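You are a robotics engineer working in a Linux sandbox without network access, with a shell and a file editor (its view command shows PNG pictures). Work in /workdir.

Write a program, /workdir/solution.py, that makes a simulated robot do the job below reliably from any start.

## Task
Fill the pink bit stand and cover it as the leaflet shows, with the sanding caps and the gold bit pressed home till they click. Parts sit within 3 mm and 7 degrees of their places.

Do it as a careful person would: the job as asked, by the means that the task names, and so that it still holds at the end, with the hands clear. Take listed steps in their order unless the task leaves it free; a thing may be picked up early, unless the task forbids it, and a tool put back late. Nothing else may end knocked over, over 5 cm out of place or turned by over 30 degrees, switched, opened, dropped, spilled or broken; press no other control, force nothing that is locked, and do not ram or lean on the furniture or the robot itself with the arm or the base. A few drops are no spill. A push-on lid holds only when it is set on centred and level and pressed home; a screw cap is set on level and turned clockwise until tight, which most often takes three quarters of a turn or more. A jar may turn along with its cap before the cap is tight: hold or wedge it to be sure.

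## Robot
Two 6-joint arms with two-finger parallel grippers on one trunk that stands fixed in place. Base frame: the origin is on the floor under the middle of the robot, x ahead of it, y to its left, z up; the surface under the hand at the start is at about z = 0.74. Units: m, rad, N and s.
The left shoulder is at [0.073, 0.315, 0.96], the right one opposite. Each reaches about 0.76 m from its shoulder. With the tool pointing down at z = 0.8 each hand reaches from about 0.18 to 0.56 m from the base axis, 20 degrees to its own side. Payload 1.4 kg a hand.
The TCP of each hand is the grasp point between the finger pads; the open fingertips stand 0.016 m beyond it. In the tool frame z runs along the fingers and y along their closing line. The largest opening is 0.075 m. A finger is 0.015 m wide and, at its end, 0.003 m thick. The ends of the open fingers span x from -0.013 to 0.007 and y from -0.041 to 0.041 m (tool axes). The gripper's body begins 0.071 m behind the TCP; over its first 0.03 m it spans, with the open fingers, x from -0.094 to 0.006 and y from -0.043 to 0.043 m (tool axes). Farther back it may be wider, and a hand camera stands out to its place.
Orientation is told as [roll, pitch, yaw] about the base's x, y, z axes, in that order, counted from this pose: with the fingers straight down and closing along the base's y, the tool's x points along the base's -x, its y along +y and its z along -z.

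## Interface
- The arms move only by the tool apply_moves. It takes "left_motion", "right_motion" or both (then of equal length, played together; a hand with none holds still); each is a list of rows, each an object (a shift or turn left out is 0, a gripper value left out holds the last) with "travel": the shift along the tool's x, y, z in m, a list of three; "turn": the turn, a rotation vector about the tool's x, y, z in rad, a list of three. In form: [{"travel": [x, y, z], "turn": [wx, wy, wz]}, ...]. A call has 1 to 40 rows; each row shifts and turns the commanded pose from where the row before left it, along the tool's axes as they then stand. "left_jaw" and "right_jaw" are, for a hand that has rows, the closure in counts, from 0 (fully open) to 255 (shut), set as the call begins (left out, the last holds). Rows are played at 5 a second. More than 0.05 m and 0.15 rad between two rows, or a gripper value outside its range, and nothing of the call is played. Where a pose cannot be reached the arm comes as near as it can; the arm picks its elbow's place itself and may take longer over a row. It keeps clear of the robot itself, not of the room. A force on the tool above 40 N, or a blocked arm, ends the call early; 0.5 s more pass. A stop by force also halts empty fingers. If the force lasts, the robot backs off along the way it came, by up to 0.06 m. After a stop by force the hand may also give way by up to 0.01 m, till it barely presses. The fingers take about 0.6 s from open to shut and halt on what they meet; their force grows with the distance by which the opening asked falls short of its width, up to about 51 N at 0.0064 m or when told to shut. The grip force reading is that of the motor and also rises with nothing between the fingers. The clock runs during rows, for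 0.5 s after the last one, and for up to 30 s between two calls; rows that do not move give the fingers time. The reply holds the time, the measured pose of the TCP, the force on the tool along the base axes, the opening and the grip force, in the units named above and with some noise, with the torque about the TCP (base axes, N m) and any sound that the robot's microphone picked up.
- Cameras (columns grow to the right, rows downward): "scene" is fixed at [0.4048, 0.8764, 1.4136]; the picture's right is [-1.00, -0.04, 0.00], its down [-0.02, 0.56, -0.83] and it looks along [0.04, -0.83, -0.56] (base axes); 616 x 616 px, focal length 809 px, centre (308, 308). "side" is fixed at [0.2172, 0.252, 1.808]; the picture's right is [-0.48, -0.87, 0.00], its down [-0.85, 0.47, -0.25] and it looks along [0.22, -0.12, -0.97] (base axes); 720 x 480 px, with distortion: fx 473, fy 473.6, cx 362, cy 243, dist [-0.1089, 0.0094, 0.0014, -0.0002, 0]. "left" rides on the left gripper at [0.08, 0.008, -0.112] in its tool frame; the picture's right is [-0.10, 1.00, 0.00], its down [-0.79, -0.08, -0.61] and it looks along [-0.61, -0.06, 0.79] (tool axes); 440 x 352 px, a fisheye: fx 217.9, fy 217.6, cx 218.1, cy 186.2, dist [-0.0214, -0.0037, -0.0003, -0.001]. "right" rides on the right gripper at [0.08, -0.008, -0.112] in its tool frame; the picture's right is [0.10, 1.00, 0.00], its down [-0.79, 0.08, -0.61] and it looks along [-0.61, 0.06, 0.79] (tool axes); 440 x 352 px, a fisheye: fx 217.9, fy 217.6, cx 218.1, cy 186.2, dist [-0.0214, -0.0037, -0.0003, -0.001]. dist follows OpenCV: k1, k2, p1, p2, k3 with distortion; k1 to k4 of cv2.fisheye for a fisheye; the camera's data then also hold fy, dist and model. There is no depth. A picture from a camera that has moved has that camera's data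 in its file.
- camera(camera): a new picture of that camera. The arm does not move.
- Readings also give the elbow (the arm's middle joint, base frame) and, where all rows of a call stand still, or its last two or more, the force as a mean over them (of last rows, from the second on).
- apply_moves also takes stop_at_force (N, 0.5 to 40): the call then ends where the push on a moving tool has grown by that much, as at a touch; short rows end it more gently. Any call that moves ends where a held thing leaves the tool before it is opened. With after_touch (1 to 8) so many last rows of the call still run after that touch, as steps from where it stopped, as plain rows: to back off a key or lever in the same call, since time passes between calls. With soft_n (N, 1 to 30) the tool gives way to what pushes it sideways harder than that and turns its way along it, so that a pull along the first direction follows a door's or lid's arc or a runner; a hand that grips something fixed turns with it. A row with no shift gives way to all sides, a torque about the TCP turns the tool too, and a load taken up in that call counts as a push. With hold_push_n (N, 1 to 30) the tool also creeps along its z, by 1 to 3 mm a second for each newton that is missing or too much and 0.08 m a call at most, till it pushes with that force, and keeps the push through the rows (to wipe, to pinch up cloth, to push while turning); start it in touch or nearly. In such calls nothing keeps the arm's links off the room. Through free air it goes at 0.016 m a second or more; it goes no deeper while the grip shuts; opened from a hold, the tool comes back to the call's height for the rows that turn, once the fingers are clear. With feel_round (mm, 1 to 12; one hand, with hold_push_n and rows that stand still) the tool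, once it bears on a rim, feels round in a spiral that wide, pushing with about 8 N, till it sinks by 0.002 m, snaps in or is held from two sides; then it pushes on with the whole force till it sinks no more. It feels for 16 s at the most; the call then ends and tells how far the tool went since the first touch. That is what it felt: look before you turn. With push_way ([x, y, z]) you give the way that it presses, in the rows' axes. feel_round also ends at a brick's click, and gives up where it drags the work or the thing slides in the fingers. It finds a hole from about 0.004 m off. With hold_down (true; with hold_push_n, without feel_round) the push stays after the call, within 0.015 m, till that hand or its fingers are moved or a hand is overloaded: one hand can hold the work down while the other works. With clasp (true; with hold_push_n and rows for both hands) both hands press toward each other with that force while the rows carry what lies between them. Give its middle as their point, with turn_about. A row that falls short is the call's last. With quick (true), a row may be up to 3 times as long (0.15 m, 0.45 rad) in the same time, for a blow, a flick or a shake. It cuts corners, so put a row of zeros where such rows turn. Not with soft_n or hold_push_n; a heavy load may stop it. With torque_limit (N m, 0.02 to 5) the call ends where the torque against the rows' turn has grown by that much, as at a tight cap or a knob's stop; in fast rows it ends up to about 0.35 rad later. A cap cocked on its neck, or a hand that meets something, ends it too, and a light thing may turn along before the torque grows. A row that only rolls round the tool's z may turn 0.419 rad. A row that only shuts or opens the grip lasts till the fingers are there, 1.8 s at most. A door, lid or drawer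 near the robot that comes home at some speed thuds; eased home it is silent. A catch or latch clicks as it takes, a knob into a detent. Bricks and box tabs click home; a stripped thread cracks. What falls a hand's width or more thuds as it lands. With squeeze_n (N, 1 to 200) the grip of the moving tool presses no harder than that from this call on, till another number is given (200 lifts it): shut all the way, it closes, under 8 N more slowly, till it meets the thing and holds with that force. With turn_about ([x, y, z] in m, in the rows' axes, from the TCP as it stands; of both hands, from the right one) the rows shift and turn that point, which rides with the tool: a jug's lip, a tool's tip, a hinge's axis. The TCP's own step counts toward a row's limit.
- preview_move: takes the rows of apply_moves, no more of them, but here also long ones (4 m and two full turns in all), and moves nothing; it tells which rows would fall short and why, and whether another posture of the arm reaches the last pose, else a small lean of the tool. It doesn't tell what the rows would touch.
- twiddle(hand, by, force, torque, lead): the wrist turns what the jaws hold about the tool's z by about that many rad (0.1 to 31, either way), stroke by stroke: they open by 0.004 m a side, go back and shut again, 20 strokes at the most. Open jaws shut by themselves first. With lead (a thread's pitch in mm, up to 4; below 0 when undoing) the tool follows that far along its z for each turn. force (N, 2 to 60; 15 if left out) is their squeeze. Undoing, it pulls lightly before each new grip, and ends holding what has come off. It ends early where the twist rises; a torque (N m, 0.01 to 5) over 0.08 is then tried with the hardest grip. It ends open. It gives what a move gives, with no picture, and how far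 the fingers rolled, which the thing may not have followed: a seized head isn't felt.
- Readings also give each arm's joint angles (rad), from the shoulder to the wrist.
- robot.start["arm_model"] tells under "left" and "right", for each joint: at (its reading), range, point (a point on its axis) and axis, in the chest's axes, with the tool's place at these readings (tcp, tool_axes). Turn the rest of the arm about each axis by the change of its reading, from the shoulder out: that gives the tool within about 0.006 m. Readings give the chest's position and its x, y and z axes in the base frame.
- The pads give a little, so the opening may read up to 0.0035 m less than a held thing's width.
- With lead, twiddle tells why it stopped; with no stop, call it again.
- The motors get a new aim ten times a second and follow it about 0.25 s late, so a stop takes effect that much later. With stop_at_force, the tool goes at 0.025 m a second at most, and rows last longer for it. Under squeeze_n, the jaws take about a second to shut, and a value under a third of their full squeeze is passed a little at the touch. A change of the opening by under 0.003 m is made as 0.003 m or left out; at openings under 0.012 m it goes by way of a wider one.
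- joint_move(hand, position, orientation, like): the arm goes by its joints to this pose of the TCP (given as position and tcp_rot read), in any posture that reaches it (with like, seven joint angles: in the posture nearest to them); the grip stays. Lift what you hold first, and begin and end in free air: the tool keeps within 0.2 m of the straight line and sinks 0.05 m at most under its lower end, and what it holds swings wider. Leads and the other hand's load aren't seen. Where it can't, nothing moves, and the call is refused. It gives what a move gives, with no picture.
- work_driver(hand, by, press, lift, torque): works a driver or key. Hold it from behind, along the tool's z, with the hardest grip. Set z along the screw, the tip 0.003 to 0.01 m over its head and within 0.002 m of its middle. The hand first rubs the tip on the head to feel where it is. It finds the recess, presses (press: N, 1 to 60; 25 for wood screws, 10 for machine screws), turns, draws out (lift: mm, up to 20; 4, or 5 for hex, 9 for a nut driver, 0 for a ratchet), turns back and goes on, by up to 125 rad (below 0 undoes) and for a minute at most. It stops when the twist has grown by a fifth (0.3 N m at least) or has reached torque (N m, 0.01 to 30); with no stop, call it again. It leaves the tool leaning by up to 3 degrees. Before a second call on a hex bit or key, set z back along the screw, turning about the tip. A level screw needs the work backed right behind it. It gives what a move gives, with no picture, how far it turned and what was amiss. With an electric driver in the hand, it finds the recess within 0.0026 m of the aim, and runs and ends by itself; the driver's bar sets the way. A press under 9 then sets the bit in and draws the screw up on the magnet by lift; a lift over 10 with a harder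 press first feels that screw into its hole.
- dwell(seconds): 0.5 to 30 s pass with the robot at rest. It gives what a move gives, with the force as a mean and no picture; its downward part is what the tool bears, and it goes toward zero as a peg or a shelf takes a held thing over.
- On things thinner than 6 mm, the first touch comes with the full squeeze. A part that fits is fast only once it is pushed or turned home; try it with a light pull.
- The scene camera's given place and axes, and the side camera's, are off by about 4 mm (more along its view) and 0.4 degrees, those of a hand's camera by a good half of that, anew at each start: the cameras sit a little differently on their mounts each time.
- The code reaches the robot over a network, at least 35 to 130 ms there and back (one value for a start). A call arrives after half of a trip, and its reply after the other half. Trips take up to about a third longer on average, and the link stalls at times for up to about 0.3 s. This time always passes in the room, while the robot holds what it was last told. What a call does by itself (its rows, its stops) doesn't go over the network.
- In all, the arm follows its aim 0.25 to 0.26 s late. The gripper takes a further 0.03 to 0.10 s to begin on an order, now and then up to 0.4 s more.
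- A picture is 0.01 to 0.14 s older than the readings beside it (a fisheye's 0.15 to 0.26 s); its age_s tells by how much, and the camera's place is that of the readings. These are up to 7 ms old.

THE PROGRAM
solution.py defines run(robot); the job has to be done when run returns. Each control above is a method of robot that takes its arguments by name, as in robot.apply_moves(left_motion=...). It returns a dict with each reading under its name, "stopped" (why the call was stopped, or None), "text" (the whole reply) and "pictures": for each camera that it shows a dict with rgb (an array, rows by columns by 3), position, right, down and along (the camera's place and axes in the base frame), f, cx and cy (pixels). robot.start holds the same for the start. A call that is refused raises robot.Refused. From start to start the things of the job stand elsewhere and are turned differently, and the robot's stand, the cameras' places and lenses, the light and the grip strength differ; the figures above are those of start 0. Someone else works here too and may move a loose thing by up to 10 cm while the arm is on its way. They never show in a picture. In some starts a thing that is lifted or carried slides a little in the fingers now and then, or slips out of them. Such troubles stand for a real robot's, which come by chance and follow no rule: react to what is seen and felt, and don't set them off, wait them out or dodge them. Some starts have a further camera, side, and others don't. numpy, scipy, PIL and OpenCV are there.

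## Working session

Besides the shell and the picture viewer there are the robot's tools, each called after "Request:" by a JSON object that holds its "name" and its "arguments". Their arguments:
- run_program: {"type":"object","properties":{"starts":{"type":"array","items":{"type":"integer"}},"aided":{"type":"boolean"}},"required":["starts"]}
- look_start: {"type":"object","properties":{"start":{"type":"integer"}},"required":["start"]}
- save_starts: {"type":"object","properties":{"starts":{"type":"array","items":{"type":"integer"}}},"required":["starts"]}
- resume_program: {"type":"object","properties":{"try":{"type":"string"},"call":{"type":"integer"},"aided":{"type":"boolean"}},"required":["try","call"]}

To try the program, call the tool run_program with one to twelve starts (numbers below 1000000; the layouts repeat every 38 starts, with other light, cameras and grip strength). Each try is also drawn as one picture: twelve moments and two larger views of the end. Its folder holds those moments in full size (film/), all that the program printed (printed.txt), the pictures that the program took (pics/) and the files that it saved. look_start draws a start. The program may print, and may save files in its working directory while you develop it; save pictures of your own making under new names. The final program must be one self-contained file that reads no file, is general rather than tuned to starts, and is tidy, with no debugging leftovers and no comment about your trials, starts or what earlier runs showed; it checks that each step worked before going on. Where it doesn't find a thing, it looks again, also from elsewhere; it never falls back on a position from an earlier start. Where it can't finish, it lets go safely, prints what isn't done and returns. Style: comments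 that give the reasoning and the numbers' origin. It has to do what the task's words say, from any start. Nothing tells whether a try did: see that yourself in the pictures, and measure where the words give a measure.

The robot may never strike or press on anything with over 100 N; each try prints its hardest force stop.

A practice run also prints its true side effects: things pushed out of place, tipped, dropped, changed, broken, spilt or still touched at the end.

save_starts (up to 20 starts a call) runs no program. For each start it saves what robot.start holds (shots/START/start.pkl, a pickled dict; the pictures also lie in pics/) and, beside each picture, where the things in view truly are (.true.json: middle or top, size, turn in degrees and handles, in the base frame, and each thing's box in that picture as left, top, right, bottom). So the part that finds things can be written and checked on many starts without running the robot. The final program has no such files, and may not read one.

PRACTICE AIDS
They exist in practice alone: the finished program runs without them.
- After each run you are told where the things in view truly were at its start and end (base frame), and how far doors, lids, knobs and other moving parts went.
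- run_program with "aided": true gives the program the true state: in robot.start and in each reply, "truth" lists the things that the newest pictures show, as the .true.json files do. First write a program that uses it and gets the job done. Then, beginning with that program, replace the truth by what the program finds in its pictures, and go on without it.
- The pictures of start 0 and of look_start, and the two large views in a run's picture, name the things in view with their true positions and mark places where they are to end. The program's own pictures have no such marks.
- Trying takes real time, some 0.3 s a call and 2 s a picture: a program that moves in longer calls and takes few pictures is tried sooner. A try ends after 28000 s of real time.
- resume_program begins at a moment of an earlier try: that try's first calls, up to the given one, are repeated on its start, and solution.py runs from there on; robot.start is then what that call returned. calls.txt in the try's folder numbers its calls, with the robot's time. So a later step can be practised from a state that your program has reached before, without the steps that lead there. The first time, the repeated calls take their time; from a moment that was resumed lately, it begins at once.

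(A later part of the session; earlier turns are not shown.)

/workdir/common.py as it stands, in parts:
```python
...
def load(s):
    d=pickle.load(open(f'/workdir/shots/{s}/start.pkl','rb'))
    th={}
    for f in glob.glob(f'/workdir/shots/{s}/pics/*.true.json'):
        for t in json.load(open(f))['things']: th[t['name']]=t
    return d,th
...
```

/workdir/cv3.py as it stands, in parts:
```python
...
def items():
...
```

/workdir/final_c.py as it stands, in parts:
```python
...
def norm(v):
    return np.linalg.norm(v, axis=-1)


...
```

View /workdir/runs/059_start2026/film.png

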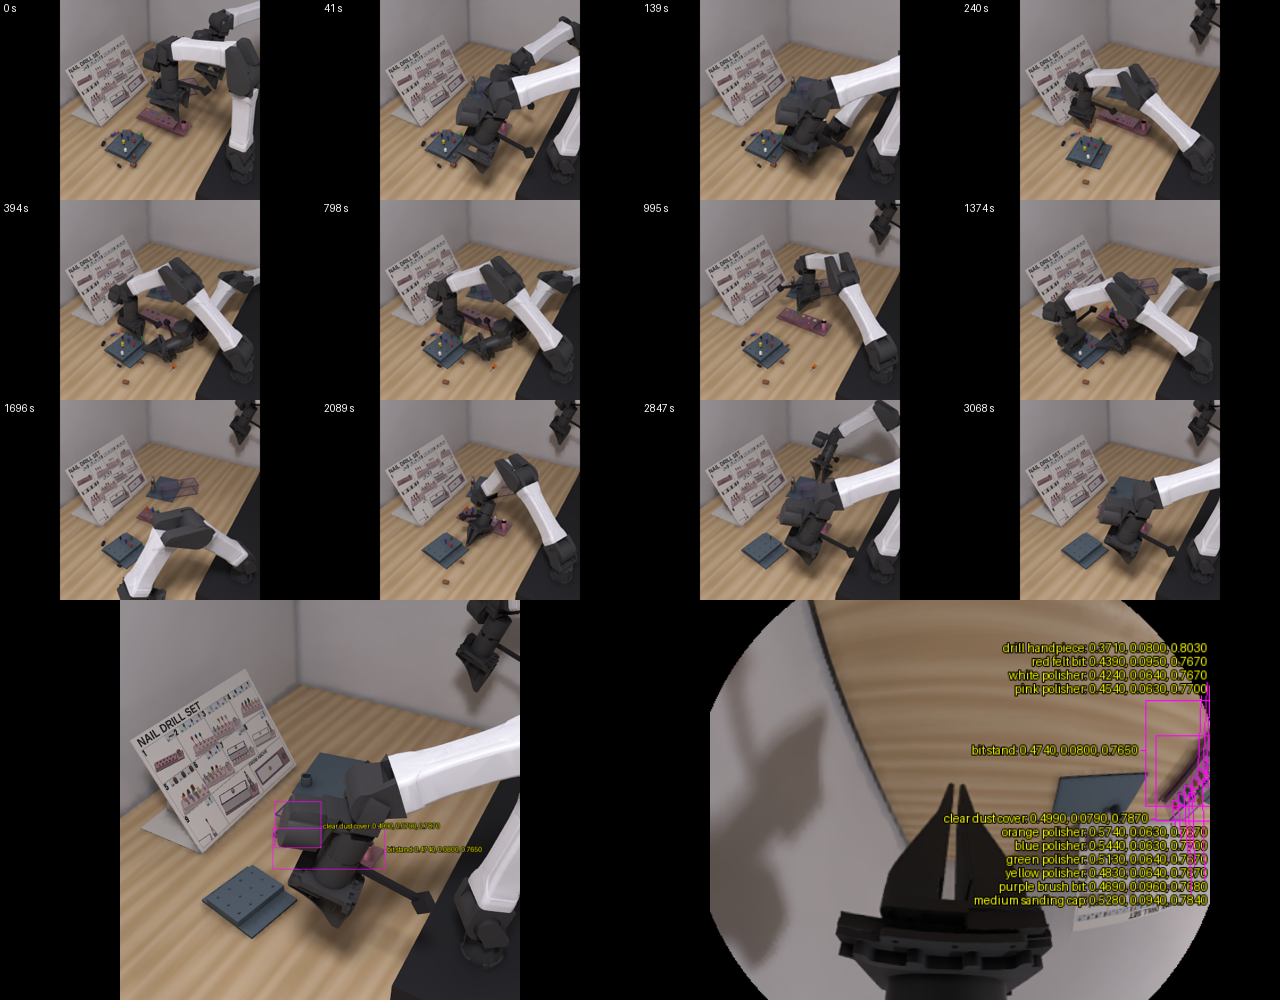

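```bash
cd /workdir; cat > /tmp/caps.py <<'EOF'
import sys,glob,os,cv2,json,numpy as np
run=sys.argv[1]; P=eval(sys.argv[2]); out=[]
for st,p in P.items():
    fs=sorted((f for f in glob.glob(f'/workdir/runs/{run}_start{st}/pics/*.png') if 'left' in f or 'right' in f),key=lambda f:int(os.path.basename(f).split('_')[0]))[-62:]
    c=[]
    for f in fs:
        j=json.load(open(f[:-3]+'json')); d=np.array([*p,0.786])-j['position']; v=np.array([j['right'],j['down'],j['along']])@d
        th=np.arctan2(np.hypot(*v[:2]),v[2]); uv=v[:2]/np.hypot(*v[:2])*th*j['f']+(j['cx'],j['cy'])
        if 40<uv[1]<140 and 90<uv[0]<350: c.append((np.linalg.norm(d),f,uv))
    for d,f,uv in sorted(c,key=lambda t:t[0])[:2]:
        im=cv2.getRectSubPix(cv2.imread(f),(150,110),tuple(map(float,uv))); im=cv2.convertScaleAbs(cv2.resize(im,None,fx=2.6,fy=2.6,interpolation=cv2.INTER_CUBIC),alpha=1.5)
        cv2.putText(im,f'{st} {os.path.basename(f)[:-4]}',(5,20),0,0.6,(0,255,255),2); out.append(im)
out+=[0*out[0]]*(-len(out)%4); cv2.imwrite('/workdir/view/a.png',np.vstack([np.hstack(out[i:i+4]) for i in range(0,len(out),4)]))
EOF
python /tmp/caps.py 059 "{2022:(0.439,-0.004),2024:(0.439,0.033),2026:(0.499,0.096),2032:(0.547,-0.11)}"
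```

```text
(no output)
```

View /workdir/view/a.png

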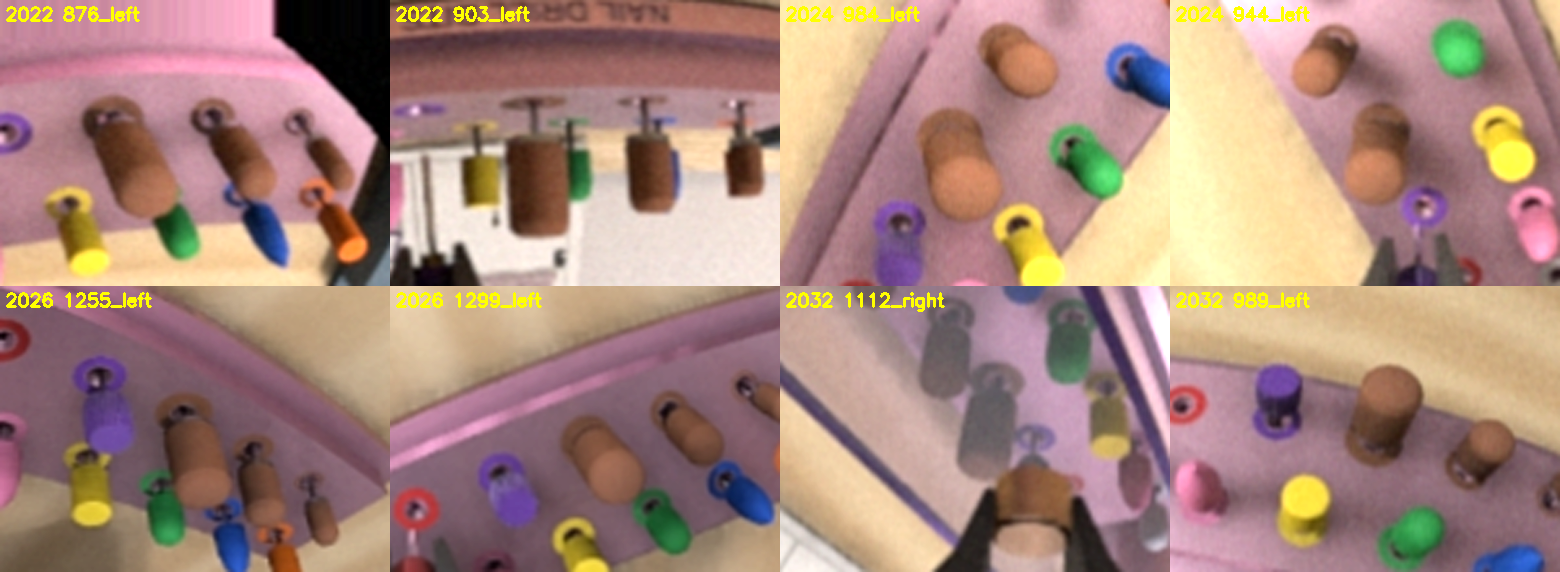

